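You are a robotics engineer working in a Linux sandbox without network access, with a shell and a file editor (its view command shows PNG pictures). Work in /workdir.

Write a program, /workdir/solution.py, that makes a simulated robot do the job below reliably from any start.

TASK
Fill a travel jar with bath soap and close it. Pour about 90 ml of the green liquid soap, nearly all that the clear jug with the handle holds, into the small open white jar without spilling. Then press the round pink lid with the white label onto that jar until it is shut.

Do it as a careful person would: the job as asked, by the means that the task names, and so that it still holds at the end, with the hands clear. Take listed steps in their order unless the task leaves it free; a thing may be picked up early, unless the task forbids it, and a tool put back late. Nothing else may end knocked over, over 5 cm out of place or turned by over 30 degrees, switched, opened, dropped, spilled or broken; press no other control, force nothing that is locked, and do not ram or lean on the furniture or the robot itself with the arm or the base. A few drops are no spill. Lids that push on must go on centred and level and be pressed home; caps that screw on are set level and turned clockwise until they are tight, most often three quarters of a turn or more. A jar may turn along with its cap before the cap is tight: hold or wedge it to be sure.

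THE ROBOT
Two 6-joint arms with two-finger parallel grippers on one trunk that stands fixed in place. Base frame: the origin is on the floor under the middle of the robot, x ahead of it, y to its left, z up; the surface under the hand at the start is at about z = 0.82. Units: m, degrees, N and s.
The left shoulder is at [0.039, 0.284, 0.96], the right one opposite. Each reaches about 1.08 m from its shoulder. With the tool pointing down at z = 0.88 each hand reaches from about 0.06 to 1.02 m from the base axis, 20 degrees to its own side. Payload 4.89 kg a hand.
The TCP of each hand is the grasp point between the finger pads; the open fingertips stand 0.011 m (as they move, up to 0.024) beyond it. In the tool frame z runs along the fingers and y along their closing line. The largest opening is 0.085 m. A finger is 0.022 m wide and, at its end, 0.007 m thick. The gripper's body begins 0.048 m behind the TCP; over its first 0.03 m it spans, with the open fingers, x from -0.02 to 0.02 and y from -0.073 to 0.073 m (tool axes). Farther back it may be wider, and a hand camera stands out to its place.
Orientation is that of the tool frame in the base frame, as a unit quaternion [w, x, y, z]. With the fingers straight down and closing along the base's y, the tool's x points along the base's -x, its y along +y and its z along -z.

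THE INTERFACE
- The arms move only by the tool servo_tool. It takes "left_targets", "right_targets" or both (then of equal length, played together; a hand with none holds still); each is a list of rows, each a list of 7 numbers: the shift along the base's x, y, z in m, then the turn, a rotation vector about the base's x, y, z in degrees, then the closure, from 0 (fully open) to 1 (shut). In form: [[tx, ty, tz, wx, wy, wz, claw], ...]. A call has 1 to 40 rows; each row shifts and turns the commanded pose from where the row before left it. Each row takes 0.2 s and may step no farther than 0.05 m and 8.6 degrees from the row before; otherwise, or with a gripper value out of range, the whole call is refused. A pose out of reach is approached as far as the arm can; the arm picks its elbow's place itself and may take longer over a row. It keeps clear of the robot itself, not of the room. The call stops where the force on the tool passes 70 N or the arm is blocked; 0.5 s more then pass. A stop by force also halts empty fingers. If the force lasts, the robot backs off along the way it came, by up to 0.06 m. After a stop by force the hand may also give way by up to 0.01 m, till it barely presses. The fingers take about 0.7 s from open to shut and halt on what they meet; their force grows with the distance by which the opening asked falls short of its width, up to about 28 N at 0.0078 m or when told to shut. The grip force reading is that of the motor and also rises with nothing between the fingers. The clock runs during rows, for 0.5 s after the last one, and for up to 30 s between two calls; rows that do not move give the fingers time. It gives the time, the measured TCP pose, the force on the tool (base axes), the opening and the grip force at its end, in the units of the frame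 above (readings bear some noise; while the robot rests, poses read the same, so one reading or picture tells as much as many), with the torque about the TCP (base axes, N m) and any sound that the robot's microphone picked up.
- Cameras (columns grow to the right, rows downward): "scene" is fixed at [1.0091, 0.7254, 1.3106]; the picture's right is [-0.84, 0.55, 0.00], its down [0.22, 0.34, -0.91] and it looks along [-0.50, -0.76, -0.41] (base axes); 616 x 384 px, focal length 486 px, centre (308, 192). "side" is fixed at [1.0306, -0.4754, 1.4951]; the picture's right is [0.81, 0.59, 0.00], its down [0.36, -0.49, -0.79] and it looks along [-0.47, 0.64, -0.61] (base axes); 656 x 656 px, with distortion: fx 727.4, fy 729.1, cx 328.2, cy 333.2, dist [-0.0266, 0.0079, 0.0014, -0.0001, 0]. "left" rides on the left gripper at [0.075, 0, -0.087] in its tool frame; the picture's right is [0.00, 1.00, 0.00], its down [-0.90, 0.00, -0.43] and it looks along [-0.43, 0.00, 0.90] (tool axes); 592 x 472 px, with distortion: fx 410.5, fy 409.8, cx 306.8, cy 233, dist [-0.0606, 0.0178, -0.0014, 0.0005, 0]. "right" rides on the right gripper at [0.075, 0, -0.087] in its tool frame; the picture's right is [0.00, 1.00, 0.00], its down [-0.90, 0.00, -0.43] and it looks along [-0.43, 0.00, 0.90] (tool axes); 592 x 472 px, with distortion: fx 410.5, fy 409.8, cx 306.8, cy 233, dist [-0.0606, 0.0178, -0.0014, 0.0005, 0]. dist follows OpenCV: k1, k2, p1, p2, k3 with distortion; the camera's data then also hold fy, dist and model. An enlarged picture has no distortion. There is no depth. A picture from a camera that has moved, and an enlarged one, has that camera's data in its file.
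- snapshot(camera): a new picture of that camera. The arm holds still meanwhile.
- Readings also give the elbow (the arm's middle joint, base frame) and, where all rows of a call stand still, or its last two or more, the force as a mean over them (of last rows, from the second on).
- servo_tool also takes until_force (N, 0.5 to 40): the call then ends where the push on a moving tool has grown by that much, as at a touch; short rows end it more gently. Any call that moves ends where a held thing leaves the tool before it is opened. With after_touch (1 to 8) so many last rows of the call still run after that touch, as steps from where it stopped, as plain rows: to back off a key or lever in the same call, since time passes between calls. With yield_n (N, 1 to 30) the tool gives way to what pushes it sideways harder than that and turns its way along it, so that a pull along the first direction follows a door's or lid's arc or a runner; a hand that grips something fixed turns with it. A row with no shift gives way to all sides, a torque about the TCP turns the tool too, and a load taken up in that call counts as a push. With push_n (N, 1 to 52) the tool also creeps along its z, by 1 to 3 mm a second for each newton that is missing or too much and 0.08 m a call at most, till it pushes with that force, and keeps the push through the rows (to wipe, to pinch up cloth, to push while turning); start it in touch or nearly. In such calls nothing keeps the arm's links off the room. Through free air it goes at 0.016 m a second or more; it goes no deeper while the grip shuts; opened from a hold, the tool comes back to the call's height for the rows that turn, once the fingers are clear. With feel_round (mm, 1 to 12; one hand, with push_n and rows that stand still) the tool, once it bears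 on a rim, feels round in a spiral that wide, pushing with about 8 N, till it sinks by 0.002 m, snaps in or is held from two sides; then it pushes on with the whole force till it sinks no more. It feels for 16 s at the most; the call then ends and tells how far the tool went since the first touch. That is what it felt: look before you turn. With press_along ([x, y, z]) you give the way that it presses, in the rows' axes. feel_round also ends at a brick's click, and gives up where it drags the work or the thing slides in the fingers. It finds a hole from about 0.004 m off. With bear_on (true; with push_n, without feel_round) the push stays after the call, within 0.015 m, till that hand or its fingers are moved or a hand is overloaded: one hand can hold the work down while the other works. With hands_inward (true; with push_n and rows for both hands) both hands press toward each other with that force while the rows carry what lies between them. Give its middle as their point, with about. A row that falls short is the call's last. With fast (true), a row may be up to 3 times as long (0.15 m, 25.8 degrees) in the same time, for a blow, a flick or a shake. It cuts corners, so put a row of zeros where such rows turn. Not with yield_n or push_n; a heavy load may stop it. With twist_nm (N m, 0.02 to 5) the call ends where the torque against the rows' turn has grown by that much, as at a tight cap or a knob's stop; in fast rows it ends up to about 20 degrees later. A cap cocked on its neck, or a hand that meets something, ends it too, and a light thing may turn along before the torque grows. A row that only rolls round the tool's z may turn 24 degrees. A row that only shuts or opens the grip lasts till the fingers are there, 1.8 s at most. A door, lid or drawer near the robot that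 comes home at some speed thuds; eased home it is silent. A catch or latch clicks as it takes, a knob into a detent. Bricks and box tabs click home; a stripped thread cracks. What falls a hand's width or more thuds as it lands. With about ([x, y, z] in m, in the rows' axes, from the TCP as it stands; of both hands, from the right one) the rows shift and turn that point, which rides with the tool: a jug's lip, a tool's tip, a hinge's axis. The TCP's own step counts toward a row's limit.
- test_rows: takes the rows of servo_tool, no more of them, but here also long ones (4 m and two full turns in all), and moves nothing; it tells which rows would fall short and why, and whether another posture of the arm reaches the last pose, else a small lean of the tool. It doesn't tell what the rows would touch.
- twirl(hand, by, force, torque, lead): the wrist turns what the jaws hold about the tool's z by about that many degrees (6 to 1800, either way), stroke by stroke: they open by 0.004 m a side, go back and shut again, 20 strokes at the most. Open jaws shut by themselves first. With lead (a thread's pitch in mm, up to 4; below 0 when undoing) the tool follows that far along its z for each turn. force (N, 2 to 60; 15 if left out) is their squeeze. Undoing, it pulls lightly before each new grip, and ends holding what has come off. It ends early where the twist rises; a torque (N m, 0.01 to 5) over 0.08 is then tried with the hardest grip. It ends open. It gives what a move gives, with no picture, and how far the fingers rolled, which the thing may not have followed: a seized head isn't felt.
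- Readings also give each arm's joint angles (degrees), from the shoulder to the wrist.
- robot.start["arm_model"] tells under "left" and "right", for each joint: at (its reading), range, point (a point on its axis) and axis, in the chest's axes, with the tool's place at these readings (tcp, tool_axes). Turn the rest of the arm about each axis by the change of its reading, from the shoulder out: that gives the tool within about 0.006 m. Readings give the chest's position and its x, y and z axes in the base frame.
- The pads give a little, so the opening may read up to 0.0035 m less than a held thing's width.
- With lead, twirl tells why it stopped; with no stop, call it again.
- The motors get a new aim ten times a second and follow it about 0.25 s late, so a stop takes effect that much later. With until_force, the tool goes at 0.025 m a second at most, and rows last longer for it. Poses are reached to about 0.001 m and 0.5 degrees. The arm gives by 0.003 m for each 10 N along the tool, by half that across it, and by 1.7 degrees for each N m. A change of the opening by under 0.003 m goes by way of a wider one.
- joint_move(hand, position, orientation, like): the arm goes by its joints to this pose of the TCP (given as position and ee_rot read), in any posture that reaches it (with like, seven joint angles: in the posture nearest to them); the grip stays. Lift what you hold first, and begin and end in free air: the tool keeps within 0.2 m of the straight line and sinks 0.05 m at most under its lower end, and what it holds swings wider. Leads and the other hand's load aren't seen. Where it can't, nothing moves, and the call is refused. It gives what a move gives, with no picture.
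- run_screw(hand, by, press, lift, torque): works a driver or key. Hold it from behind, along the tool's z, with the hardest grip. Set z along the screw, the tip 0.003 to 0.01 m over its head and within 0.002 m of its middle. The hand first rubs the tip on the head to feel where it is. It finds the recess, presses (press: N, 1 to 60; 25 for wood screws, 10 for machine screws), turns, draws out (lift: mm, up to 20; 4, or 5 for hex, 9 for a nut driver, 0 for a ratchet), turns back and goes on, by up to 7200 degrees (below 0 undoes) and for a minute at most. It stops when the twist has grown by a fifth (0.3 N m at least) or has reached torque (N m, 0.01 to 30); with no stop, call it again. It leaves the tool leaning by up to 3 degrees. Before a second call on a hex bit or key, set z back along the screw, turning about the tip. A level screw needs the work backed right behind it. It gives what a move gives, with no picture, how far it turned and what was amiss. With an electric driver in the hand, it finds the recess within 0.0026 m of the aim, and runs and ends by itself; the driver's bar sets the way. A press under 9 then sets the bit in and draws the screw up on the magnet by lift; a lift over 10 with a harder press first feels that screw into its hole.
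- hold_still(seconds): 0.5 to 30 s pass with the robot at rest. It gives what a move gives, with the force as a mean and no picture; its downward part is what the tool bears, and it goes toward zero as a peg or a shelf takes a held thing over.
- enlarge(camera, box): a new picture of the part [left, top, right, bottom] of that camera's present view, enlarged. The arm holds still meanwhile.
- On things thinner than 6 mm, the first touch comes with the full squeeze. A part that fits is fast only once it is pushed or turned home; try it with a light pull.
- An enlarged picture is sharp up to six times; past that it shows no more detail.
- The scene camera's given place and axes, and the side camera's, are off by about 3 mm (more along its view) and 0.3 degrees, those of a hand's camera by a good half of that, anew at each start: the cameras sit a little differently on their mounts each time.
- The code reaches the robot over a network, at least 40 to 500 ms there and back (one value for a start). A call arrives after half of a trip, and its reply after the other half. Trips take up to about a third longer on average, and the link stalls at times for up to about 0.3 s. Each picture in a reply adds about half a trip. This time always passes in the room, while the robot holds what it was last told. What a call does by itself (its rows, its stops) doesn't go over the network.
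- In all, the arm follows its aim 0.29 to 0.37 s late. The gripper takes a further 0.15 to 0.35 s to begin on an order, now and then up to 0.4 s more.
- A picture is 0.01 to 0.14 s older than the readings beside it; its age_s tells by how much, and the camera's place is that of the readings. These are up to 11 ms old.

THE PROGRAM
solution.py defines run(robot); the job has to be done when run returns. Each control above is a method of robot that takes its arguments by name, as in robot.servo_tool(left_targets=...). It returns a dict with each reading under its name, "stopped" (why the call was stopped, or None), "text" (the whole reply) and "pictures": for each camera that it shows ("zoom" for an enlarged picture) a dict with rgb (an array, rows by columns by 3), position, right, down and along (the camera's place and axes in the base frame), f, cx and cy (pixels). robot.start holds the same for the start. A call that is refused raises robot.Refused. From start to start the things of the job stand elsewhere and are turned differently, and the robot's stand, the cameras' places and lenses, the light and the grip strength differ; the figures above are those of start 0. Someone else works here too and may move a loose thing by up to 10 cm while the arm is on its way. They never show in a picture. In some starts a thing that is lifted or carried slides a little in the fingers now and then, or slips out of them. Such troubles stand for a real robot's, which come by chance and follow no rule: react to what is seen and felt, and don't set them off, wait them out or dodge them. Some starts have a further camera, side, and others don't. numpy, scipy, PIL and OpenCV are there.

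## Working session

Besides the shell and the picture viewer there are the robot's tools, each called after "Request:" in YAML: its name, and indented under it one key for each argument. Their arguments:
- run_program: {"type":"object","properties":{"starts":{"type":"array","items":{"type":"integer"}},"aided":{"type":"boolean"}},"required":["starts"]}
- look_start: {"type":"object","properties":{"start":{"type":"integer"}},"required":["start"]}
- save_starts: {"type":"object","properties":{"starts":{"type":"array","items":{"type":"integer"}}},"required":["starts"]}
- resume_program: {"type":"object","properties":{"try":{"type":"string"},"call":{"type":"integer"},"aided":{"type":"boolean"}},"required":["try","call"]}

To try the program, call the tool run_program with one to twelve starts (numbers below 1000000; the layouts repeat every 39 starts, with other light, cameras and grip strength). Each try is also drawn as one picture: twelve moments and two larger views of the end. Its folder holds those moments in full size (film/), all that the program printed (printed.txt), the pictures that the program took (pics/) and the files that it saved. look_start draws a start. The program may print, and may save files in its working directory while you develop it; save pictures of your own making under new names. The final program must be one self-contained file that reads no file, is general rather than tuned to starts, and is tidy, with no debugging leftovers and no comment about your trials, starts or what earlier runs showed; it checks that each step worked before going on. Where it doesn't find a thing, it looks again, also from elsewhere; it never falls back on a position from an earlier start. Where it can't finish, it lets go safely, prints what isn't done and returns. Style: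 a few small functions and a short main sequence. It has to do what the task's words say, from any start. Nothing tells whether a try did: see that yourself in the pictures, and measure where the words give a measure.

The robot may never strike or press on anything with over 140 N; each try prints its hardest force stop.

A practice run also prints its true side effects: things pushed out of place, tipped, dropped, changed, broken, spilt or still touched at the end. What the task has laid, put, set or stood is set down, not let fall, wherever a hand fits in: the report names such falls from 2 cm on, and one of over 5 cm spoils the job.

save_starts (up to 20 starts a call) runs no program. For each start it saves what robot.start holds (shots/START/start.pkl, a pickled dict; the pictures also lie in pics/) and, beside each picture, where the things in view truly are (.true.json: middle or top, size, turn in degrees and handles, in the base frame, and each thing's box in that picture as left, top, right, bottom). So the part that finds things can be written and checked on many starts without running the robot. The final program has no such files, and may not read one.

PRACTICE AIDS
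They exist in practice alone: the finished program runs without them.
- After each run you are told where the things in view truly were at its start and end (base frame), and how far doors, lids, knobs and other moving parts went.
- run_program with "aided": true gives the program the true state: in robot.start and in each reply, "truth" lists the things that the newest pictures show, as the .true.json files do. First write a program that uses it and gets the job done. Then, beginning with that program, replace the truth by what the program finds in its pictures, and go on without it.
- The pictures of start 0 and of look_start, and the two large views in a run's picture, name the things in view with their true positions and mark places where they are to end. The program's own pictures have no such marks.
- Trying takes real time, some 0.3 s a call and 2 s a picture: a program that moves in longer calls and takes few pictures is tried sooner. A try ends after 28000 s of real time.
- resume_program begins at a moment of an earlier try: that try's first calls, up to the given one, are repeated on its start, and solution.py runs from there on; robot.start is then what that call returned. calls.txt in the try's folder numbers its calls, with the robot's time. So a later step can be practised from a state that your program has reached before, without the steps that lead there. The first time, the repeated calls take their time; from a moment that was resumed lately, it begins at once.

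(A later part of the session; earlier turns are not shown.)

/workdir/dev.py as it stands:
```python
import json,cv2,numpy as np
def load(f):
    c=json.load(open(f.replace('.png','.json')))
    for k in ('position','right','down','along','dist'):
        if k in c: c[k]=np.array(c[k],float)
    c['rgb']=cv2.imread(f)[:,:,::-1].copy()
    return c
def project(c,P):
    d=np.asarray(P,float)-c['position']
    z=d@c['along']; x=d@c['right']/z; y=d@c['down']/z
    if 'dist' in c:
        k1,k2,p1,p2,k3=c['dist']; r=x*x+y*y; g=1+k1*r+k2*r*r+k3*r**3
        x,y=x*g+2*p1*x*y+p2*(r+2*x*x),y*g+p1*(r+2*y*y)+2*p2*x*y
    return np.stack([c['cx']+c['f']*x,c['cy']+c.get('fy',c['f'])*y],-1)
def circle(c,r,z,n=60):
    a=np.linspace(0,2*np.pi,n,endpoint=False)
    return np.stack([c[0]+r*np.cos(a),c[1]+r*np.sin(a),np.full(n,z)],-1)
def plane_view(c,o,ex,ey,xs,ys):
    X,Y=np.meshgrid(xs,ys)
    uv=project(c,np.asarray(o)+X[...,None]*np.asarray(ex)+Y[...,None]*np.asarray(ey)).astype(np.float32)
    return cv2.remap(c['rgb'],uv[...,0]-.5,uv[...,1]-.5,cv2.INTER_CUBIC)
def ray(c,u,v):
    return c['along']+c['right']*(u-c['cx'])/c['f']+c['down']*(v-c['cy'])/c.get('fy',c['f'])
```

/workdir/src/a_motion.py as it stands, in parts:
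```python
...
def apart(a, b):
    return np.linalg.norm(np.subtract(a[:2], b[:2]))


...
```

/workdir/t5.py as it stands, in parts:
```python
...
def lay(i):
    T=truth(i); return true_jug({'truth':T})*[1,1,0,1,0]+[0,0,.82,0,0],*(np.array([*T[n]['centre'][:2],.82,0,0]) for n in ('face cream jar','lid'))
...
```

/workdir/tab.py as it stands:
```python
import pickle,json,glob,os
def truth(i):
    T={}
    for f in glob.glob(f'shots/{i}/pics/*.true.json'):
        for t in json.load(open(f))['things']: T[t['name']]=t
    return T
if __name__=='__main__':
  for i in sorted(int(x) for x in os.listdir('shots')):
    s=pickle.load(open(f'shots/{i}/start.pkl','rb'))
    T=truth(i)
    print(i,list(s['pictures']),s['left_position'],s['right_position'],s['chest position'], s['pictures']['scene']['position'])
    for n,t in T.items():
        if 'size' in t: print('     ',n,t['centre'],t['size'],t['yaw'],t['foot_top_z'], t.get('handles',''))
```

```bash
cd /workdir && cat mk.sh && cat src/a_motion.py
```

```text
cd /workdir; cat src/a_motion.py src/b_sight.py src/c_plan.py src/d_job.py > solution.py; [ "$1" = final ] || cat src/log.py >> solution.py; python -m py_compile solution.py; wc -l solution.py
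"""Pour 90 ml of soap from the jug into the jar, put the jug back and press the lid onto the jar.

A pose is (x, y, z, yaw, lean). In a hand's own frame z points from the fingers up to the wrist and
x to the camera's side; yaw is the bearing of that side, and lean tips the wrist towards it.
"""
import itertools
from collections import namedtuple

import cv2
import numpy as np
from scipy import ndimage, optimize
from scipy.spatial.transform import Rotation

COUNTER = 0.82
UP = np.array([0.0, 0.0, 1.0])
AROUND = np.radians(np.arange(0, 360, 4))

# The robot.
CAMERA, CAMERA_LEAN = np.array([0.075, 0.0, 0.087]), 25.5
SHOULDER = np.array([0.06, 0.42, 0.96])
REACH, WRIST_ASIDE, WRIST_AHEAD, TOOL, FINGERTIP = 0.807, 0.134, 0.1, 0.242, 0.024

# The things. A thing's pose is that of the middle of its foot; the jug's x points to its handle.
JUG_HEIGHT, JUG_FOOT_R, JUG_TAPER, SOAP_HEIGHT = 0.125, 0.0436, 0.07, 0.021
LIP, BELLY, HANDLE = np.array([[-0.052, 0, JUG_HEIGHT], [0, 0, 0.06], [0.077, 0, 0.092]])
HANDLE_LINE = np.array([[56, 0, 109], [62, 0, 109], [68, 0, 109], [73, 0, 108], [78, 0, 106], [82, 0, 101]]) / 1000
HANDLE_BENDS = np.array([[0.0775, 0, 0.0415, 0, 55], [0.074, 0, 0.108, 180, -87]])
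JAR_R, JAR_HEIGHT, JAR_INNER_R, JAR_DEPTH = 0.0314, 0.049, 0.0305, 0.0448
LABEL_R, LID_HEIGHT, SHUT_HEIGHT = 0.0225, 0.0095, 0.053

WANTED_ML, TOLERANCE_ML = 90, 5
CARRY_TILT, READY_TILT, FLOW_TILT, LAST_TILT = 45, 55, 71, 98


class Trouble(Exception):
    """A step did not work out."""


# ---------------------------------------------------------------- poses and moves

def turn(yaw, lean=0.0):
    return Rotation.from_euler("ZY", [yaw, lean], degrees=True).as_matrix()


def point_of(pose, local):
    """Where a point that rides with the pose is."""
    return pose[:3] + np.asarray(local) @ turn(*pose[3:]).T


def pose_with(local, place, yaw, lean):
    """The pose that brings a point riding with it to the place."""
    return np.array([*(place - turn(yaw, lean) @ local), yaw, lean])


def holding(held, thing):
    """The hand's pose that gives a thing its pose, where held is the thing's pose in the hand."""
    return pose_with(held[:3], thing[:3], thing[3], thing[4] - held[4])


def raised(pose, height):
    return pose + [0, 0, height, 0, 0]


def backed_off(pose, distance):
    return np.array([*point_of(pose, distance * UP), *pose[3:]])


def apart(a, b):
    return np.linalg.norm(np.subtract(a[:2], b[:2]))


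def view_pose(target, distance, bearing, slant):
    """The pose whose camera sees the target from that way, above the fingers in the picture."""
    return pose_with(CAMERA, target[:3] + distance * turn(bearing, slant) @ UP, bearing, slant - CAMERA_LEAN + 7.5)


def over(grip):
    """The pose above an upright grip from which the camera sees its place past what the fingers hold."""
    return np.array([*point_of(grip, [-0.042, 0, COUNTER + 0.17 - grip[2]]), *grip[3:]])


class Hand:
    def __init__(self, robot, name):
        self.robot, self.name, self.side = robot, name, 1 if name == "left" else -1
        self.shoulder = SHOULDER * [1, self.side, 1]
        self.closure, self.held, self.view = 0.0, None, None
        self.read(robot.start)

    def read(self, reply):
        w, x, y, z = reply[self.name + "_ee_rot"]
        self.axes = axes = Rotation.from_quat([x, y, z, w]).as_matrix() * [1, -1, -1]
        angles = np.arctan2([-axes[0, 1], -axes[2, 0]], [axes[1, 1], axes[2, 2]])
        self.pose = np.array([*reply[self.name + "_position"], *np.degrees(angles)])
        self.opening = reply[self.name + "_gripper_width"]
        return reply

    def swing(self, pose):
        """The bearing of the upright plane in which the arm works at this pose."""
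        x, y, _ = point_of(pose, TOOL * UP) - self.shoulder
        return np.degrees(np.arctan2(y, x) + self.side * np.arcsin(min(1, WRIST_ASIDE / np.hypot(x, y))))

    def unwound(self, pose):
        """The pose with its yaw within the scant turn that the wrist has."""
        start = self.swing(pose)
        return np.array([*pose[:3], start + np.clip((pose[3] - start) % 360, 6, 354), pose[4]])

    def forearm_end(self, pose):
        ahead = np.cross(turn(self.swing(pose))[:, 1], turn(*pose[3:])[:, 2])
        return point_of(pose, TOOL * UP) - WRIST_AHEAD * ahead / np.linalg.norm(ahead)

    def reaches(self, *poses):
        return all(0.2 < np.linalg.norm(self.forearm_end(pose) - self.shoulder) < REACH for pose in poses)

    def path(self, start, goal, about):
        """Poses from start to goal along which the riding point 'about' goes straight."""
        ends = [np.array([*point_of(pose, about), *self.unwound(pose)[3:]]) for pose in (start, goal)]
        count = 2 + int(np.abs(ends[1] - ends[0])[3:].max() / 12)
        return [pose_with(about, step[:3], *step[3:]) for step in np.linspace(*ends, count)[1:]]

    def play(self, rows, **options):
        for first in range(0, len(rows), 40):
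            reply = self.read(self.robot.servo_tool(**{self.name + "_targets": rows[first:first + 40]}, **options))
            if reply["stopped"]:
                break
        return reply

    def follow(self, poses, speed=0.2, spin=40.0, **options):
        """Go through the poses at that many m and degrees a second; gives the last reply."""
        rows, place, axes = [], self.pose[:3], self.axes
        for pose in poses:
            shift = pose[:3] - place
            twist = Rotation.from_matrix(turn(*pose[3:]) @ axes.T).as_rotvec(degrees=True)
            count = 1 + int(5 * max(np.linalg.norm(shift) / speed, np.linalg.norm(twist) / spin))
            rows += [[*(shift / count).tolist(), *(twist / count).tolist(), self.closure]] * count
            place, axes = pose[:3], turn(*pose[3:])
        return self.play(rows, **options)

    def move(self, goal, about=np.zeros(3), **options):
        """Go to the goal through free air and make sure that the hand got there."""
        for _ in range(3):
            path = self.path(self.pose, goal, about)
            stopped = self.follow(path, **options)["stopped"]
            if stopped:
                raise Trouble(f"the {self.name} hand was held up: {stopped}")
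            if np.abs(self.pose - path[-1])[:3].max() < 0.004 and np.abs(self.axes - turn(*path[-1][3:])).max() < 0.04:
                return
        raise Trouble(f"the {self.name} hand does not reach {goal.round(2)}")

    def grip(self, closure):
        self.closure = closure
        self.play([[0, 0, 0, 0, 0, 0, closure]] * 2)

    def park(self):
        home = np.array([0.42, 0.04 + 0.42 * self.side, COUNTER + 0.3, 180, 0])
        if self.pose[2] < COUNTER + 0.2:
            self.follow([raised(self.pose, COUNTER + 0.21 - self.pose[2])])
        if apart(self.pose, home) > 0.01:
            self.move(home)

    def look(self):
        self.view = View(self.robot.snapshot(camera=self.name)["pictures"][self.name])
        return self.view

    def zoom(self, target, size):
        """From the place of the last look, a picture enlarged to that far around the target."""
        (u, v), half = self.view.pixels(target[:3]), size * self.view.scale(target[:3])
        rows, columns = self.view.light.shape
        box = np.clip([u - half, v - half, u + half, v + half], [0, 0, 32, 32], [columns - 32, rows - 32, columns, rows])
        return View(self.robot.enlarge(camera=self.name, box=box.astype(int).tolist())["pictures"]["zoom"])
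```

```bash
cd /workdir && cat src/b_sight.py && cat src/c_plan.py
```

```text
# ---------------------------------------------------------------- seeing

class View:
    """A picture as three shades, each scaled so that a step of 1 is plain to see."""

    def __init__(self, picture):
        self.lens, self.place = picture, np.array(picture["position"])
        self.axes = np.array([picture[name] for name in ("right", "down", "along")]).T
        red, green, blue = cv2.split(np.log(cv2.GaussianBlur(np.float32(picture["rgb"]), (0, 0), 0.7) + 10))
        self.light, self.pink, self.blue = green / 0.06, (red - green) / 0.3, (blue - red) / 0.04
        self.blue[green < np.percentile(green, 75) - 0.85] = np.nan

    def ride_with(self, hand):
        """From now on, take points in the frame of that hand."""
        self.place, self.axes = (self.place - hand.pose[:3]) @ hand.axes, hand.axes.T @ self.axes
        return self

    def pixels(self, points):
        x, y, depth = np.moveaxis((points - self.place) @ self.axes, -1, 0)
        x, y = np.clip([x, y] / np.maximum(depth, 1e-3), -1.5, 1.5)
        k1, k2, p1, p2, k3 = self.lens.get("dist", [0] * 5)
        rr = x * x + y * y
        gain = 1 + rr * (k1 + rr * (k2 + rr * k3)) + 2 * (p1 * y + p2 * x)
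        return np.array([self.lens["cx"] + self.lens["f"] * (x * gain + p2 * rr),
                         self.lens["cy"] + self.lens.get("fy", self.lens["f"]) * (y * gain + p1 * rr)])

    def scale(self, points):
        """Pixels to the metre at those points."""
        return self.lens["f"] / np.maximum((points - self.place) @ self.axes[:, 2], 1e-3)

    def beside(self, shade, curve, offsets):
        """The shade along a curve of the room, at each of the offsets to its right as seen from here."""
        pixels = self.pixels(curve)
        du, dv = np.gradient(pixels, axis=1)
        normals = np.array([-dv, du]) / (np.hypot(du, dv) + 1e-9) * self.scale(curve)
        return sample(shade, pixels[:, None] + normals[:, None] * np.reshape(offsets, (-1, 1)))

    def edge(self, shade, curve, widths):
        """How well the shade falls off to the right of the curve, from -1 to 1."""
        left, right = np.split(self.beside(shade, curve, np.outer([-1, 1], widths)), 2)
        return plainness(left - right).mean()

    def ridge(self, shade, curve, widths):
        """How well the shade falls off to both sides of the curve, from -1 to 1."""
        left, middle, right = np.split(self.beside(shade, curve, np.outer([-1, 0, 1], widths)), 3)
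        return plainness(middle - np.maximum(left, right)).mean()


def sample(shade, pixels):
    return ndimage.map_coordinates(shade, pixels[::-1] - 0.5, order=1, cval=np.nan)


def plainness(step):
    return np.tanh(np.where(np.isnan(step), 0, step))


def circle(pose, radius, height=0.0, angles=AROUND):
    return point_of(pose, np.stack(np.broadcast_arrays(radius * np.cos(angles), radius * np.sin(angles), height), -1))


def jug_match(view, jug):
    """The clear jug is bluer than what lies behind it, within the outline of its foot, sides and rim."""
    x, y, z = (view.place - jug[:3]) @ turn(*jug[3:])
    near = np.arccos(min(1, (JUG_FOOT_R + JUG_TAPER * z) / np.hypot(x, y)))
    corners = np.cumsum([0, 2 * near, 2 * near, 2 * (np.pi - near), 2 * near])
    steps = np.linspace(0, corners[-1], 160)
    angles = np.arctan2(y, x) + np.interp(steps, corners, [-near, near, near, 2 * np.pi - near, 2 * np.pi - near])
    heights = np.interp(steps, corners, [0, 0, JUG_HEIGHT, JUG_HEIGHT, 0])
    return view.edge(view.blue, circle(jug, JUG_FOOT_R + JUG_TAPER * heights, heights, angles), [0.0005, 0.0015, 0.004])


def handle_match(view, jug):
    """From above, the top of the handle is a blue stroke."""
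    return view.ridge(view.blue, point_of(jug, HANDLE_LINE), [0.005, 0.008])


def held_jug_match(view, jug):
    """From the hand that holds it, the jug also shows the rounded outlines of the handle's two bends."""
    bends = (point_of(jug, circle(bend, 0.0038, angles=np.linspace(-1.2, 1.2, 15))) for bend in HANDLE_BENDS)
    shades = np.hstack([view.beside(view.blue, bend, [-0.0015, 0.0014, 0.0035]) for bend in bends])
    return jug_match(view, jug) + plainness(shades[::2] - shades[1]).mean(1) @ [0.16, 0.08]


def jar_match(view, jar):
    """The jar's rim is a thin light ring, and within it the counter's speckles do not show."""
    speckles = np.abs(np.diff(sample(view.light, view.pixels(circle(jar, 0.018, JAR_HEIGHT)))))
    return view.ridge(view.light, circle(jar, JAR_R, JAR_HEIGHT), [0.001, 0.0025]) * (1 - plainness(speckles).mean() ** 2)


def lid_match(view, lid):
    """The lid's label is a white disc on pink."""
    return -view.edge(view.pink, circle(lid, LABEL_R, LID_HEIGHT), [0.0003, 0.001, 0.004])


Thing = namedtuple("Thing", "name width height match rings votes")
JUG = Thing("jug", 0.2, JUG_HEIGHT, jug_match, votes=0.42, rings=lambda view: [
    (1.5 * view.blue, JUG_HEIGHT, (0.049, 0.055)), (-3 * view.pink, SOAP_HEIGHT, (0.038, 0.049))])
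JAR = Thing("jar", 0.066, JAR_HEIGHT, jar_match, votes=0.25, rings=lambda view: [(view.light, JAR_HEIGHT, (0.031, 0.026, 0.035))])
LID = Thing("lid", 0.072, LID_HEIGHT, lid_match, votes=0.45, rings=lambda view: [(view.pink, LID_HEIGHT, (0.03, 0.018, 0.043))])

GRID_STEP = 0.0015
GRID = np.dstack(np.broadcast_arrays(*np.ogrid[0.4:1.05:GRID_STEP, -0.55:0.6:GRID_STEP], COUNTER))


def ring_votes(view, shade, height, radii):
    """For each place on the counter, how well a ring of the first radius stands out from rings of the others."""
    flat, votes = sample(shade, view.pixels(GRID + height * UP)), []
    for angle in AROUND[::2]:
        shifts = np.rint(np.outer(radii, [np.cos(angle), np.sin(angle)]) / GRID_STEP).astype(int)
        ring, *others = (np.roll(flat, shift, (0, 1)) for shift in shifts)
        votes.append(plainness(ring - np.max(others, 0)))
    return np.mean(votes, 0)


def fit(view, match, guess, spread, about=np.zeros(3)):
    """The pose that matches best, and how well; the spread bounds its shift and its turn about the riding point."""
    free, middle = np.diag(spread)[np.nonzero(spread)], np.array([*point_of(guess, about), *guess[3:]])

    def pose(step):
        x, y, z, yaw, lean = middle + step @ free
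        return pose_with(about, [x, y, z], yaw, lean)

    best = optimize.differential_evolution(lambda step: -match(view, pose(step)), [(-1, 1)] * len(free), strategy="randtobest1bin",
                                           popsize=20, maxiter=60, tol=0.003, recombination=0.95, polish=False, seed=0)
    return pose(best.x), -best.fun


def spot(hand, thing):
    """The thing's pose if the hand's last look shows it and an enlarged picture bears that out, else None."""
    votes = np.min([ring_votes(hand.view, *ring) for ring in thing.rings(hand.view)], 0)
    peaks = (votes > thing.votes) & (votes == ndimage.maximum_filter(votes, 21))
    for place in GRID[peaks][np.argsort(-votes[peaks])[:3]]:
        view = hand.zoom(place + thing.height * UP, 0.7 * thing.width)
        pose, quality = fit(view, thing.match, np.array([*place, 0, 0]), [0.004, 0.004, 0, 0, 0])
        if quality > 0.35:
            return pose
    return None


def bare_places(view):
    """Poses on the counter with nothing around them, those right before the robot first."""
    flat = sample(view.blue, view.pixels(GRID))
    room = GRID_STEP * ndimage.distance_transform_edt(np.abs(flat - np.nanmedian(flat)) < 1.2)
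    places = GRID[::16, ::16][room[::16, ::16] > 0.07]
    return sorted((np.array([*place, 0, 0]) for place in places), key=lambda place: apart(place, (0.65, 0)))


def soap_in(view, jar, side):
    """The ml in the jar, from where the green begins on its far inner wall; 0 while that is too low to see."""
    x, y, _ = jar[:3] - view.place
    angles, depths = np.arctan2(y, x) + side * np.radians(np.arange(20, 50)), np.arange(0.002, 0.04, 0.0001)
    pink = np.median(sample(view.pink, view.pixels(circle(jar, JAR_INNER_R, JAR_HEIGHT - depths[:, None], angles))), 1)
    green = pink < pink[:20].max() - 0.27
    return np.pi * JAR_INNER_R ** 2 * (JAR_DEPTH - depths[green.argmax()]) * 1e6 if green.any() else 0.0


# ---------------------------------------------------------------- planning

Plan = namedtuple("Plan", "hand watcher held heading lookout")


def lifted(jug, heading):
    """The jug's pose over its place, turned for pouring and clear of what stands on the counter."""
    return pose_with(BELLY, jug[:3] + 0.17 * UP, heading, -CARRY_TILT)


def pouring(jar, heading, tilt):
    """The jug's pose with its wall clear of the jar's rim and, once soap may flow, its lip over the jar's middle."""
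    tilts = READY_TILT, FLOW_TILT, 86
    lip = [np.interp(tilt, tilts, [-0.045, 0.004, 0.004]), 0, JAR_HEIGHT + np.interp(tilt, tilts, [0.09, 0.033, 0.02])]
    return pose_with(LIP, jar[:3] + turn(heading) @ lip, heading, -tilt)


def arm_balls(hand, pose):
    """Balls that stand for the hand, the wrist and the forearm: their middles and radii."""
    on_hand = point_of(pose, [0 * UP, CAMERA, 0.08 * UP, 0.16 * UP, TOOL * UP])
    on_arm = np.linspace(hand.forearm_end(pose), hand.shoulder + 0.25 * UP, 8)[:5]
    return np.vstack([on_hand, on_arm]), np.array([0.04, 0.03, 0.07, 0.05] + [0.07] * 6)


def arms_apart(hand, pose, other, other_pose):
    (a, a_radii), (b, b_radii) = arm_balls(hand, pose), arm_balls(other, other_pose)
    return (np.linalg.norm(a[:, None] - b, axis=2) - a_radii[:, None] - b_radii).min() > 0.04


def aim(hand, watcher, held, heading, jar):
    """A plan to pour from the far side of the jar, watched from the side by the other hand, or None."""
    poses = [holding(held, pouring(jar, heading, tilt)) for tilt in (READY_TILT, FLOW_TILT, LAST_TILT)]
    if hand.reaches(*poses):
        for aside, distance, slant in itertools.product((10, 25, 40), (0.42, 0.5, 0.58), (52, 60)):
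            lookout = view_pose(raised(jar, JAR_HEIGHT), distance, heading - hand.side * (90 - aside), slant)
            if watcher.reaches(lookout) and all(arms_apart(hand, pose, watcher, lookout) for pose in poses):
                return Plan(hand, watcher, held, heading, lookout)
    return None


def plan_pour(hands, jug, jar):
    """Choose the hand, the slant of its grip and the side to pour from, so that all of the way is in reach."""
    for askew, slant, (hand, watcher) in itertools.product((0, 15), (30, 45, 15, 0), (hands, hands[::-1])):
        held, heading = pose_with(HANDLE, np.zeros(3), 0, -slant), 180 + hand.side * (90 + askew)
        grasp, carried = holding(held, jug), holding(held, lifted(jug, heading))
        if hand.reaches(grasp, raised(backed_off(grasp, 0.07), 0.05), *hand.path(raised(grasp, 0.06), carried, point_of(held, BELLY))):
            plan = aim(hand, watcher, held, heading, jar)
            if plan:
                return plan
    return None


def top_grip(hand, thing, pose, jug):
    """The pose in which the hand holds the lid or the jar from above, turned so as to reach it and keep off the jug."""
    def merit(grip):
        corners = point_of(grip, [[0, 0.073, 0], [0, -0.073, 0], 1.3 * CAMERA])
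        room = min(min(apart(corner, jug) - 0.05, apart(corner, point_of(jug, HANDLE))) for corner in corners)
        return room > 0.01, hand.reaches(grip, over(grip)), min(room, 0.03)

    height = COUNTER + max(thing.height - 0.005, 0.02)
    return max((np.array([*pose[:2], height, yaw, 0]) for yaw in (180, 150, 210, 120, 240, 90, 270, 60, 300)), key=merit)


def hand_for(hands, jug, *places):
    """The nearer of the hands that reach all these places from above, or None."""
    able = (hand for hand in hands if hand.reaches(*(over(top_grip(hand, LID, place, jug)) for place in places)))
    return min(able, key=lambda hand: apart(hand.shoulder, places[0]), default=None)
```

```bash
cd /workdir && cat src/d_job.py && cat src/log.py && cat ed.py lg.sh
```

```text
# ---------------------------------------------------------------- finding and handling things

def survey(hands, *things):
    """Look over the counter from one vantage after another, until all the things are found."""
    found = dict.fromkeys(things)
    for y, lean in ((-0.2, -6), (0.25, -6), (-0.05, 8), (0.15, 8), (0.4, 0), (-0.3, 0)):
        hand, other = hands if y > 0 else hands[::-1]
        other.park()
        hand.move(pose_with(CAMERA, [0.58, y, COUNTER + 0.52], 180, lean))
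        hand.look()
        found = {thing: spot(hand, thing) if pose is None else pose for thing, pose in found.items()}
        missing = [thing.name for thing, pose in found.items() if pose is None]
        if not missing:
            hand.park()
            return found.values()
    raise Trouble(f"the {missing[0]} is nowhere to be seen")


def approach(hand, thing, pose, go_to):
    """Go up to the thing and look again, until it is where it was last seen; gives its pose."""
    for _ in range(3):
        go_to(pose)
        hand.look()
        expected, pose = pose, spot(hand, thing)
        if pose is None:
            break
        if apart(pose, expected) < 0.02:
            return pose
    raise Trouble(f"the {thing.name} is no longer where it was")


def set_down(hand, rest, closure):
    """Lower the hand until what it holds stands on the counter, let go and draw back."""
    hand.follow([raised(rest, -0.015)], speed=0.015, until_force=4)
    hand.grip(closure)
    hand.move(backed_off(hand.pose, 0.07), speed=0.1)


def pick_up(hand, thing, pose, jug):
    """Lift the lid or the jar from above; gives the pose in which the hand took it."""
    hand.closure = 0.0
    pose = approach(hand, thing, pose, lambda pose: hand.move(over(top_grip(hand, thing, pose, jug))))
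    grasp = top_grip(hand, thing, pose, jug)
    hand.move(raised(grasp, 0.035))
    hand.move(grasp, speed=0.025, until_force=10)
    hand.grip(1.0)
    if abs(hand.opening - thing.width) > 0.004:
        raise Trouble(f"the {thing.name} is not between the fingers")
    hand.move(over(grasp), speed=0.1)
    return grasp


def put_at(hand, rest):
    hand.move(over(rest), speed=0.15)
    hand.move(raised(rest, 0.02), speed=0.1)
    set_down(hand, rest, 0.0)


def bring_in_reach(hands, thing, pose, jug, suits):
    """Move the lid or the jar to a bare place on the counter that suits the next step; gives its new pose."""
    hand = hand_for(hands, jug, pose) or hands[1]
    hand.move(pose_with(CAMERA, [0.52, 0, COUNTER + 0.5], 180, 0))
    for place in bare_places(hand.look()):
        if apart(place, jug) > 0.14 and hand_for([hand], jug, pose, place) and suits(place):
            pick_up(hand, thing, pose, jug)
            put_at(hand, top_grip(hand, thing, place, jug))
            hand.park()
            return place
    raise Trouble(f"the {thing.name} is out of reach")


# ---------------------------------------------------------------- pouring

def find_handle(hands, jug):
    """The jug's pose with the bearing of its handle, as seen from straight above."""
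    hand = min(hands, key=lambda hand: apart(hand.shoulder, jug))
    jug = approach(hand, JUG, jug, lambda jug: hand.move(
        max((view_pose(jug, 0.4, 180 + hand.side * swivel, 0) for swivel in (0, 45, 90, 120)), key=hand.reaches)))
    view = hand.zoom(raised(jug, JUG_HEIGHT), 0.11)
    hand.park()
    rough = max((jug + [0, 0, 0, yaw, 0] for yaw in range(0, 360, 2)), key=lambda jug: handle_match(view, jug))
    jug, quality = fit(view, handle_match, rough, [0, 0, 0, 3, 0])
    if quality < 0.3:
        raise Trouble("the jug's handle is not to be seen")
    return jug


def take_jug(hand, held, jug):
    grasp, hand.held, hand.closure = holding(held, jug), held, 0.4
    hand.move(raised(backed_off(grasp, 0.07), 0.05))
    hand.move(backed_off(grasp, 0.07))
    seen, quality = fit(hand.look(), jug_match, jug, [0.015, 0.015, 0, 0, 0])
    if quality < 0.3 or apart(seen, jug) > 0.01:
        raise Trouble("the jug is no longer where it was")
    hand.move(grasp, speed=0.025, until_force=6)
    hand.grip(1.0)
    if not 0.007 < hand.opening < 0.014:
        raise Trouble("the jug's handle is not between the fingers")


def jug_slipped(hand, view, match):
    """Whether the jug sits otherwise in the fingers than was thought; if so, the hand's note of it is renewed."""
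    if hand.opening < 0.004:
        raise Trouble("the jug has slipped out of the fingers")
    _, before = fit(view.ride_with(hand), match, hand.held, [0.003, 0.004, 0.003, 0, 2], HANDLE)
    held, now = fit(view, match, hand.held, [0.025, 0.004, 0.025, 0, 35], HANDLE)
    if now > before + 0.06:
        hand.held = held
    return now > before + 0.06


def carry(hand, jug):
    """Bring the jug to that pose, and make up for what it slips in the fingers on the way."""
    for _ in range(3):
        hand.move(holding(hand.held, jug), point_of(hand.held, BELLY), speed=0.1, spin=30)
        if not jug_slipped(hand, hand.look(), held_jug_match):
            break


def take_places(plan, jar):
    """Bring the jug over the jar and the other hand to where it sees both."""
    plan = aim(*plan[:4], jar)
    if not plan:
        raise Trouble("the jar is out of reach")
    plan.watcher.park()
    carry(plan.hand, pouring(jar, plan.heading, READY_TILT))
    plan.watcher.closure = 0.0
    plan.watcher.move(plan.lookout)


def pour(hand, watcher, jar, heading):
    """Tilt the jug by ever smaller steps, until the soap in the jar and that on its way make up the amount."""
    tilt, poured, on_its_way = READY_TILT, 0, 0
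    try:
        while poured + on_its_way < WANTED_ML and tilt < LAST_TILT:
            tilt += 8 if tilt < FLOW_TILT else np.clip((WANTED_ML - poured) / 16, 0.6, 2.5)
            hand.move(holding(hand.held, pouring(jar, heading, tilt)), speed=0.05, spin=10)
            view = watcher.zoom(jar[:3] + turn(heading) @ [0.06, 0, 0.1], 0.12)
            if jar_match(view, jar) < 0.15:
                raise Trouble("the jar is no longer under the jug")
            before, poured = poured, soap_in(view, jar, hand.side)
            on_its_way = np.clip(poured - before + 2, 3, 8)
            jug_slipped(hand, view, jug_match)
    finally:
        for back in (min(tilt, FLOW_TILT), READY_TILT):
            hand.move(holding(hand.held, pouring(jar, heading, back)), point_of(hand.held, LIP), speed=0.05, spin=15)


def put_jug_back(hand, jug, heading):
    for pose in (lifted(jug, heading), raised(jug, 0.07), raised(jug, 0.03)):
        carry(hand, pose)
    set_down(hand, holding(hand.held, jug), 0.4)


def fill_jar(hands):
    """Pour the soap into the jar and put the jug back; gives the jug's pose."""
    jug, jar = survey(hands, JUG, JAR)
    jug = find_handle(hands, jug)
    if not plan_pour(hands, jug, jar):
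        jar = bring_in_reach(hands, JAR, jar, jug, lambda place: plan_pour(hands, jug, place))
    hand, watcher, held, heading, _ = plan = plan_pour(hands, jug, jar)
    take_jug(hand, held, jug)
    try:
        carry(hand, raised(jug, 0.06))
        carry(hand, lifted(jug, heading))
        jar = approach(watcher, JAR, jar, lambda jar: take_places(plan, jar))
        for _ in range(3):
            poured = soap_in(watcher.zoom(raised(jar, JAR_HEIGHT), 0.05), jar, hand.side)
            if poured > WANTED_ML - TOLERANCE_ML:
                print(f"The jar holds about {poured:.0f} ml.")
                return jug
            pour(hand, watcher, jar, heading)
        raise Trouble("too little soap has come into the jar")
    finally:
        watcher.park()
        if hand.opening > 0.004:
            put_jug_back(hand, jug, heading)


# ---------------------------------------------------------------- shutting

def seat_lid(hand, jar, jug, grasp):
    """Bring the lid down on the jar, centred and level; gives the jar's pose if the lid went home, else None."""
    jar = approach(hand, JAR, jar, lambda jar: hand.move(over(top_grip(hand, JAR, jar, jug)), speed=0.15))
    jar[3] = hand.pose[3]
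    seen, _ = fit(hand.view, jar_match, jar, [0.003, 0.003, 0.008, 0, 0])
    lid = np.array([0, 0, COUNTER - grasp[2], 0, 0])
    lid, quality = fit(hand.view.ride_with(hand), lid_match, lid, [0.012, 0.006, 0.012, 0, 20])
    if quality < 0.5 or abs(lid[4]) > 12:
        raise Trouble("the lid sits askew in the fingers")
    shut = holding(lid, raised(seen, SHUT_HEIGHT - LID_HEIGHT))
    hand.move(raised(shut, 0.025), speed=0.08)
    hand.move(raised(shut, 0.012), speed=0.03)
    pressed = hand.follow([raised(shut, -0.015)], speed=0.006, until_force=22)
    return jar if "snap" in pressed["text"] or hand.pose[2] < shut[2] + 0.001 else None


def press_lid(hand, jar):
    """Press on the lid's middle with the shut fingers, and see that it then sits level and low on the jar."""
    touch = raised(jar, SHUT_HEIGHT + FINGERTIP)
    hand.move(raised(touch, 0.02), speed=0.05)
    hand.grip(1.0)
    hand.follow([raised(touch, -0.015)], speed=0.008, until_force=22)
    proud = hand.pose[2] - touch[2]
    hand.closure = 0.0
    hand.move(raised(touch, 0.07), speed=0.08)
    lid, quality = fit(hand.look(), lid_match, raised(jar, SHUT_HEIGHT - LID_HEIGHT), [0.008, 0.008, 0.008, 0, 12])
    if abs(proud) > 0.003 or quality < 0.5 or abs(lid[4]) > 3:
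        raise Trouble("the lid is not home on the jar")


def shut_jar(hands, jug):
    lid, jar = survey(hands, LID, JAR)
    if not hand_for(hands, jug, lid, jar):
        lid = bring_in_reach(hands, LID, lid, jug, lambda place: hand_for(hands, jug, place, jar))
    hand = hand_for(hands, jug, lid, jar)
    grasp, seated = pick_up(hand, LID, lid, jug), None
    try:
        for _ in range(3):
            seated = seat_lid(hand, jar, jug, grasp)
            if seated is not None:
                hand.grip(0.0)
                return press_lid(hand, seated)
        raise Trouble("the lid does not go on")
    finally:
        if seated is None and hand.opening > 0.05:
            hand.move(over(hand.pose), speed=0.1)
            put_at(hand, grasp)


# ---------------------------------------------------------------- the job

def attempt(step, hands, *arguments):
    """Do the step, anew if it goes wrong; whatever comes of it, the hands let go and draw clear."""
    for tries_left in reversed(range(4)):
        try:
            return step(hands, *arguments)
        except (Trouble, hands[0].robot.Refused) as trouble:
            if not tries_left:
                raise
            print(f"Trying again, as {trouble}.")
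        finally:
            for hand in hands:
                if hand.closure == 1.0:
                    hand.grip(0.0 if hand.opening > 0.04 else 0.4)
                hand.park()
                hand.closure = 0.0


def run(robot):
    hands = Hand(robot, "left"), Hand(robot, "right")
    undone = "The jar is neither filled nor shut"
    try:
        jug = attempt(fill_jar, hands)
        undone = "The jar is filled but not shut"
        attempt(shut_jar, hands, jug)
        print("The jar is filled and shut.")
    except (Trouble, robot.Refused) as trouble:
        print(f"{undone}: {trouble}.")


# ================= development logging
import json as _json, time as _time, sys as _sys
np.set_printoptions(precision=4, suppress=True, linewidth=200)
TRUTH = {}
_LOG = open('log.txt', 'w')
def _log(*a): print(*a, file=_LOG, flush=True)
def _stack(k=2):
    f = _sys._getframe(k); st = []
    while f and f.f_code.co_name not in ('run', 'attempt'):
        if f.f_code.co_name not in ('play', '<lambda>', 'wrapped'): st.append(f.f_code.co_name)
        f = f.f_back
    return '<'.join(st[:3])
class _Logged:
    def __init__(s, robot):
        s._r = robot; s.start = robot.start; s.Refused = robot.Refused; s.n = 0; s.last = robot.start; s.pics = []
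        s.note(robot.start, 'start')
    def note(s, r, name):
        for t in r.get('truth') or []: TRUTH[t['name']] = t
        keep = {k: TRUTH.get(k) for k in ('water jug', 'face cream jar', 'lid')}
        for cam in r['pictures']:
            s.pics.append(dict(n=s.n, cam=cam, truth=keep, fresh=[t['name'] for t in r.get('truth') or []], tag=name,
                               pos=list(map(float, r['pictures'][cam]['position'])),
                               hands={h: [s.last[h + '_position'], s.last[h + '_ee_rot'], s.last[h + '_gripper_width']] for h in ('left', 'right')}))
            _json.dump(s.pics, open('piclog.json', 'w'))
    def __getattr__(s, name):
        def call(**kw):
            r = getattr(s._r, name)(**kw); s.n += 1
            if 'time_s' in r: s.last = r
            st = _stack(); s.note(r, st)
            h = 'left' if 'left_targets' in kw else 'right' if 'right_targets' in kw else kw.get('camera', '')
            line = f'#{s.n} {h[:1]} {st}'
            if 'time_s' in r and h:
                extra = [l[:100] for l in r['text'].split('\n') if not l.startswith(('left_', 'right_', 'chest', 'time_s', 'left joints', 'right joints'))]
                line += f" t={r['time_s']} p={r[h+'_position']} w={r[h+'_gripper_width']} F={r[h+'_wrist_force']} q={[round(q) for q in r[h+'_joint angles'][3:]]} {extra or ''}"
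            for t in r.get('truth') or []:
                if t['name'] in ('water jug', 'face cream jar', 'lid'):
                    key = (t['centre'], t['yaw'], t['tilt'])
                    if s.__dict__.get(t['name']) != key:
                        s.__dict__[t['name']] = key; line += f" | {t['name'][-3:]} {key}"
            _log(line)
            return r
        return call
def _trace(name, extra=None):
    inner = globals()[name]
    def wrapped(*a, **k):
        t = _time.process_time(); r = inner(*a, **k)
        _log('   ', name, extra(r, *a) if extra else r, f'({_time.process_time() - t:.1f}s)')
        return r
    globals()[name] = wrapped
def _held(r, hand, *a):
    out = f"{r} held {(point_of(hand.held, HANDLE) * 1e3).round(1)} {hand.held[4]:.1f}"
    j = TRUTH.get('water jug')
    if j:
        lean = -j['tilt'] - hand.pose[4]
        T = pose_with([.019, 0, .0627], (np.array(j['centre']) - hand.pose[:3]) @ hand.axes, 0, lean)
        out += f" true {(point_of(T, HANDLE) * 1e3).round(1)} {lean:.1f} tilt {j['tilt']}"
    return out
_trace('fit', lambda r, v, m, *a: f'{m.__name__} {r[0]} q={r[1]:.2f}')
_trace('spot', lambda r, h, t: f'{t.name} {r}')
_trace('soap_in', lambda r, v, j, s: f'{r:.1f} rim={jar_match(v, j):.2f}')
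_trace('jug_slipped', _held)
_run = run
def run(robot):
    t = _time.process_time()
    _run(_Logged(robot))
    _log('cpu', _time.process_time() - t)
def sub(name,old,new,count=1):
    p=f'/workdir/src/{name}.py'; s=open(p).read()
    assert s.count(old)>=1 and (count!=1 or s.count(old)==1),(name,s.count(old),old[:60])
    open(p,'w').write(s.replace(old,new))
def between(name,a,b,new):
    p=f'/workdir/src/{name}.py'; s=open(p).read(); i=s.index(a); j=s.index(b,i+1) if b else len(s)
    open(p,'w').write(s[:i]+new+s[j:])
# lg.sh run pattern
grep -E "$2" runs/$1/log.txt | grep -vE '^#[0-9]+ . (look|zoom)<[^|]*$' | sed -E 's/q=\[[^]]*\]//; s/follow<//; s/stopped in row/row/; s/the force on the tool changed[^]]*/touch/; s/ \([0-9.]+s\)//' | tr -s ' ' | cut -c1-${3:-200}
```

```bash
cd /workdir && cat t5.py && python t5.py; cat ds.py; ls; ls runs
```

```text
exec(''.join(open(f'src/{n}.py').read() for n in ('a_motion','b_sight','c_plan','d_job')))
import pickle,types,time
from tab import truth
from ds import true_jug,pics,load
rb=types.SimpleNamespace(start=pickle.load(open('shots/0/start.pkl','rb')))
hands=(Hand(rb,'left'),Hand(rb,'right'))
def lay(i):
    T=truth(i); return true_jug({'truth':T})*[1,1,0,1,0]+[0,0,.82,0,0],*(np.array([*T[n]['centre'][:2],.82,0,0]) for n in ('face cream jar','lid'))
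if __name__=='__main__':
  for i in range(27):
    jug,jar,lid=lay(i); t=time.time()
    p=plan_pour(hands,jug,jar); h=hand_for(hands,jug,lid,jar)
    print(i,jar[:2],p and (p.hand.name,int(p.held[4]),p.heading,int(p.lookout[3]),int(p.lookout[4]+18)),h and (h.name,int(top_grip(h,LID,lid,jug)[3]),int(top_grip(h,JAR,jar,jug)[3])),end=' ')
    if not p or p.held[4]!=-30:
        H=hands[0]; held=pose_with(HANDLE,np.zeros(3),0,-30); sp=lambda q: int(1000*np.linalg.norm(H.forearm_end(q)-H.shoulder))
        g,a,b=(holding(held,q) for q in (jug,lifted(jug,270),pouring(jar,270,55)))
        print('spans',sp(g),sp(raised(backed_off(g,.07),.05)),sp(a),max(map(sp,H.path(a,b,point_of(held,BELLY)))),[sp(holding(held,pouring(jar,270,t))) for t in (55,71,86,98)],end='')
    print()
  for x,y,l in ((.58,-0.2, -6), (.58,0.25, -6), (.58,-0.05, 8), (.58,0.15, 8), (.58,0.4, 0), (.58,-0.3, 0),(.52,0,0)): print(hands[y<=0].reaches(pose_with(CAMERA, [x, y, COUNTER + 0.52], 180, l)),end=' ')
0 [ 0.748 -0.034] ('left', -15, 270, 190, 52) ('right', 180, 180) spans 795 863 654 759 [759, 718, 676, 650]
1 [ 0.744 -0.05 ] ('left', -30, 270, 190, 52) ('right', 180, 180) 
2 [ 0.888 -0.263] ('right', -30, 90, 155, 52) ('right', 180, 120) 
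3 [ 0.621 -0.015] ('left', -30, 270, 190, 52) ('right', 180, 180) 
4 [ 0.774 -0.025] ('left', -30, 270, 190, 52) ('right', 180, 180) 
5 [0.788 0.013] ('left', -30, 270, 190, 52) ('right', 180, 120) 
6 [0.642 0.062] ('left', -30, 270, 190, 52) ('right', 180, 180) 
7 [0.77  0.177] ('left', -30, 270, 190, 60) None 
8 [ 0.873 -0.228] None ('right', 180, 120) spans 421 434 676 957 [957, 920, 876, 854]
9 [0.575 0.115] ('left', -30, 270, 190, 52) ('right', 180, 180) 
10 [ 0.739 -0.015] ('right', -30, 90, 170, 52) ('right', 180, 150) 
11 [0.685 0.049] ('left', -30, 270, 190, 52) ('right', 180, 180) 
12 [ 0.655 -0.056] ('left', -30, 270, 190, 52) ('right', 180, 180) 
13 [0.741 0.008] ('left', -30, 270, 190, 52) ('right', 180, 180) 
14 [ 0.742 -0.016] ('left', -30, 270, 190, 52) ('right', 180, 180) 
15 [0.798 0.079] ('left', -15, 270, 190, 52) ('right', 180, 60) spans 783 851 632 756 [756, 719, 687, 669]
16 [0.802 0.043] ('left', -30, 270, 190, 52) ('right', 180, 90) 
17 [0.642 0.151] ('left', -30, 270, 190, 52) ('right', 180, 180) 
18 [ 0.643 -0.013] ('left', -30, 270, 190, 52) ('right', 180, 180) 
19 [ 0.659 -0.005] ('left', -30, 270, 190, 52) ('right', 180, 180) 
20 [ 0.693 -0.05 ] ('left', -30, 270, 190, 52) ('right', 180, 180) 
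21 [0.801 0.106] ('left', -30, 270, 190, 52) None 
22 [0.555 0.018] ('left', -30, 270, 190, 52) ('right', 180, 180) 
23 [0.6   0.168] ('left', -30, 270, 190, 52) ('right', 180, 180) 
24 [ 0.795 -0.077] ('left', -15, 270, 190, 52) ('right', 180, 180) spans 397 432 614 817 [817, 777, 735, 711]
25 [ 0.692 -0.073] ('left', -30, 270, 190, 52) ('right', 180, 180) 
26 [0.733 0.106] ('left', -30, 270, 190, 52) ('right', 180, 120) 
True True True True True True True import json,glob,os,numpy as np
from dev import load
from scipy.spatial.transform import Rotation
def pics(run):
    """yield (file, log entry) in order"""
    L=json.load(open(run+'/piclog.json')); F=sorted(glob.glob(run+'/pics/*.png')); out=[]
    used=set()
    for e in L:
        for f in F:
            if f in used or not f.endswith('_'+e['cam']+'.png'): continue
            j=f.replace('.png','.json')
            if not os.path.exists(j): continue
            if np.allclose(json.load(open(j))['position'],e['pos'],atol=3e-4): used.add(f); out.append((f,e)); break
    return out
def hand_of(e,h):
    p,(w,x,y,z),o=e['hands'][h]; return np.array(p),Rotation.from_quat([x,y,z,w]).as_matrix()*[1,-1,-1],o
def turn(yaw,lean=0): return Rotation.from_euler("ZY",[yaw,lean],degrees=True).as_matrix()
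def true_jug(e):
    j=e['truth']['water jug']; yaw=(j['yaw']+90)%360; lean=-j['tilt']
    return np.array([*(np.array(j['centre'])-turn(yaw,lean)@[.019,0,.0627]),yaw,lean])
__pycache__
base.py
dev.py
ds.py
ed.py
kin.py
lg.sh
mk.sh
mont.py
old
p1.py
p2.py
pics
runs
shots
solution.py
src
start0
t1.py
t10.py
t11.py
t12.py
t13.py
t2.py
t3.py
t4.py
t5.py
t6.py
t7.py
t8.py
t9.py
tab.py
003_start21
003_start9
004_start9
005_start9
006_start0
006_start1
006_start10
006_start15
006_start17
006_start2
006_start22
006_start3
006_start5
006_start7
007_start1
007_start5
007_start8
```

```bash
cd /workdir && cat > t14.py <<'E'
from t5 import *
for i in range(27):
    jug,jar,lid=lay(i); print(i,'jug',jug[[0,1,3]].round(2),'jar',jar[:2].round(2),'lid',lid[:2].round(2),'d jj %.2f jl %.2f'%(apart(jug,jar),apart(jar,lid)))
print([ (k,v['centre'],v['size']) for k,v in truth(8).items()])
E
python t14.py; cat runs/007_start8/printed.txt; ls runs/007_start8
```

```text
0 jug [7.10e-01 3.00e-01 3.36e+02] jar [ 0.75 -0.03] lid [ 0.75 -0.18] d jj 0.33 jl 0.15
1 jug [ 0.62  0.21 71.  ] jar [ 0.74 -0.05] lid [ 0.7  -0.18] d jj 0.29 jl 0.14
2 jug [ 7.10e-01 -1.00e-02  1.65e+02] jar [ 0.89 -0.26] lid [ 0.75 -0.18] d jj 0.31 jl 0.16
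3 jug [ 0.64  0.4  71.  ] jar [ 0.62 -0.02] lid [ 0.7  -0.13] d jj 0.42 jl 0.14
4 jug [  0.68   0.27 179.  ] jar [ 0.77 -0.02] lid [ 0.7  -0.18] d jj 0.31 jl 0.17
5 jug [6.20e-01 1.30e-01 2.85e+02] jar [0.79 0.01] lid [ 0.7  -0.18] d jj 0.21 jl 0.21
6 jug [  0.67   0.26 215.  ] jar [0.64 0.06] lid [ 0.7  -0.18] d jj 0.20 jl 0.25
7 jug [  0.73   0.37 157.  ] jar [0.77 0.18] lid [ 0.75 -0.18] d jj 0.20 jl 0.36
8 jug [  0.73   0.28 167.  ] jar [ 0.87 -0.23] lid [ 0.75 -0.13] d jj 0.52 jl 0.16
9 jug [  0.65   0.25 188.  ] jar [0.57 0.12] lid [ 0.65 -0.13] d jj 0.16 jl 0.26
10 jug [ 6.10e-01 -5.00e-02  2.79e+02] jar [ 0.74 -0.02] lid [ 0.65 -0.23] d jj 0.14 jl 0.23
11 jug [  0.61   0.38 152.  ] jar [0.68 0.05] lid [ 0.65 -0.13] d jj 0.34 jl 0.18
12 jug [  0.72   0.18 147.  ] jar [ 0.66 -0.06] lid [ 0.75 -0.23] d jj 0.24 jl 0.20
13 jug [6.00e-01 2.00e-01 2.93e+02] jar [0.74 0.01] lid [ 0.65 -0.18] d jj 0.24 jl 0.21
14 jug [6.3e-01 2.2e-01 3.0e+02] jar [ 0.74 -0.02] lid [ 0.7  -0.23] d jj 0.26 jl 0.22
15 jug [6.20e-01 8.00e-02 3.48e+02] jar [0.8  0.08] lid [ 0.7  -0.18] d jj 0.18 jl 0.28
16 jug [6.90e-01 1.00e-01 1.11e+02] jar [0.8  0.04] lid [ 0.75 -0.18] d jj 0.13 jl 0.23
17 jug [ 0.65  0.36 26.  ] jar [0.64 0.15] lid [ 0.7  -0.13] d jj 0.21 jl 0.29
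18 jug [  0.64   0.17 140.  ] jar [ 0.64 -0.01] lid [ 0.65 -0.23] d jj 0.18 jl 0.22
19 jug [6.50e-01 1.80e-01 1.84e+02] jar [ 0.66 -0.  ] lid [ 0.7  -0.18] d jj 0.18 jl 0.18
20 jug [6.10e-01 2.40e-01 2.53e+02] jar [ 0.69 -0.05] lid [ 0.65 -0.18] d jj 0.31 jl 0.14
21 jug [ 7.00e-01 -1.00e-02  2.41e+02] jar [0.8  0.11] lid [ 0.75 -0.18] d jj 0.16 jl 0.29
22 jug [6.60e-01 1.70e-01 1.76e+02] jar [0.56 0.02] lid [ 0.65 -0.18] d jj 0.18 jl 0.22
23 jug [ 0.72  0.22 90.  ] jar [0.6  0.17] lid [ 0.65 -0.13] d jj 0.13 jl 0.30
24 jug [  0.66   0.31 134.  ] jar [ 0.8  -0.08] lid [ 0.7  -0.18] d jj 0.41 jl 0.14
25 jug [  0.64   0.16 131.  ] jar [ 0.69 -0.07] lid [ 0.65 -0.18] d jj 0.24 jl 0.11
26 jug [ 0.57  0.15 20.  ] jar [0.73 0.11] lid [ 0.65 -0.13] d jj 0.17 jl 0.25
Trying again, as the right hand was held up: stopped in row 7 (right hand): the force on the tool changed by as much as was asked; the commanded pose now lies on the row's line, as far along as the tool got.
The jar holds about 94 ml.
The jar is filled and shut.
calls.txt
film
film.png
log.txt
piclog.json
pics
printed.txt
solution.pyTraceback (most recent call last):
  File "/workdir/t14.py", line 4, in <module>
    print([ (k,v['centre'],v['size']) for k,v in truth(8).items()])
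                           ~^^^^^^^^
KeyError: 'size'
```

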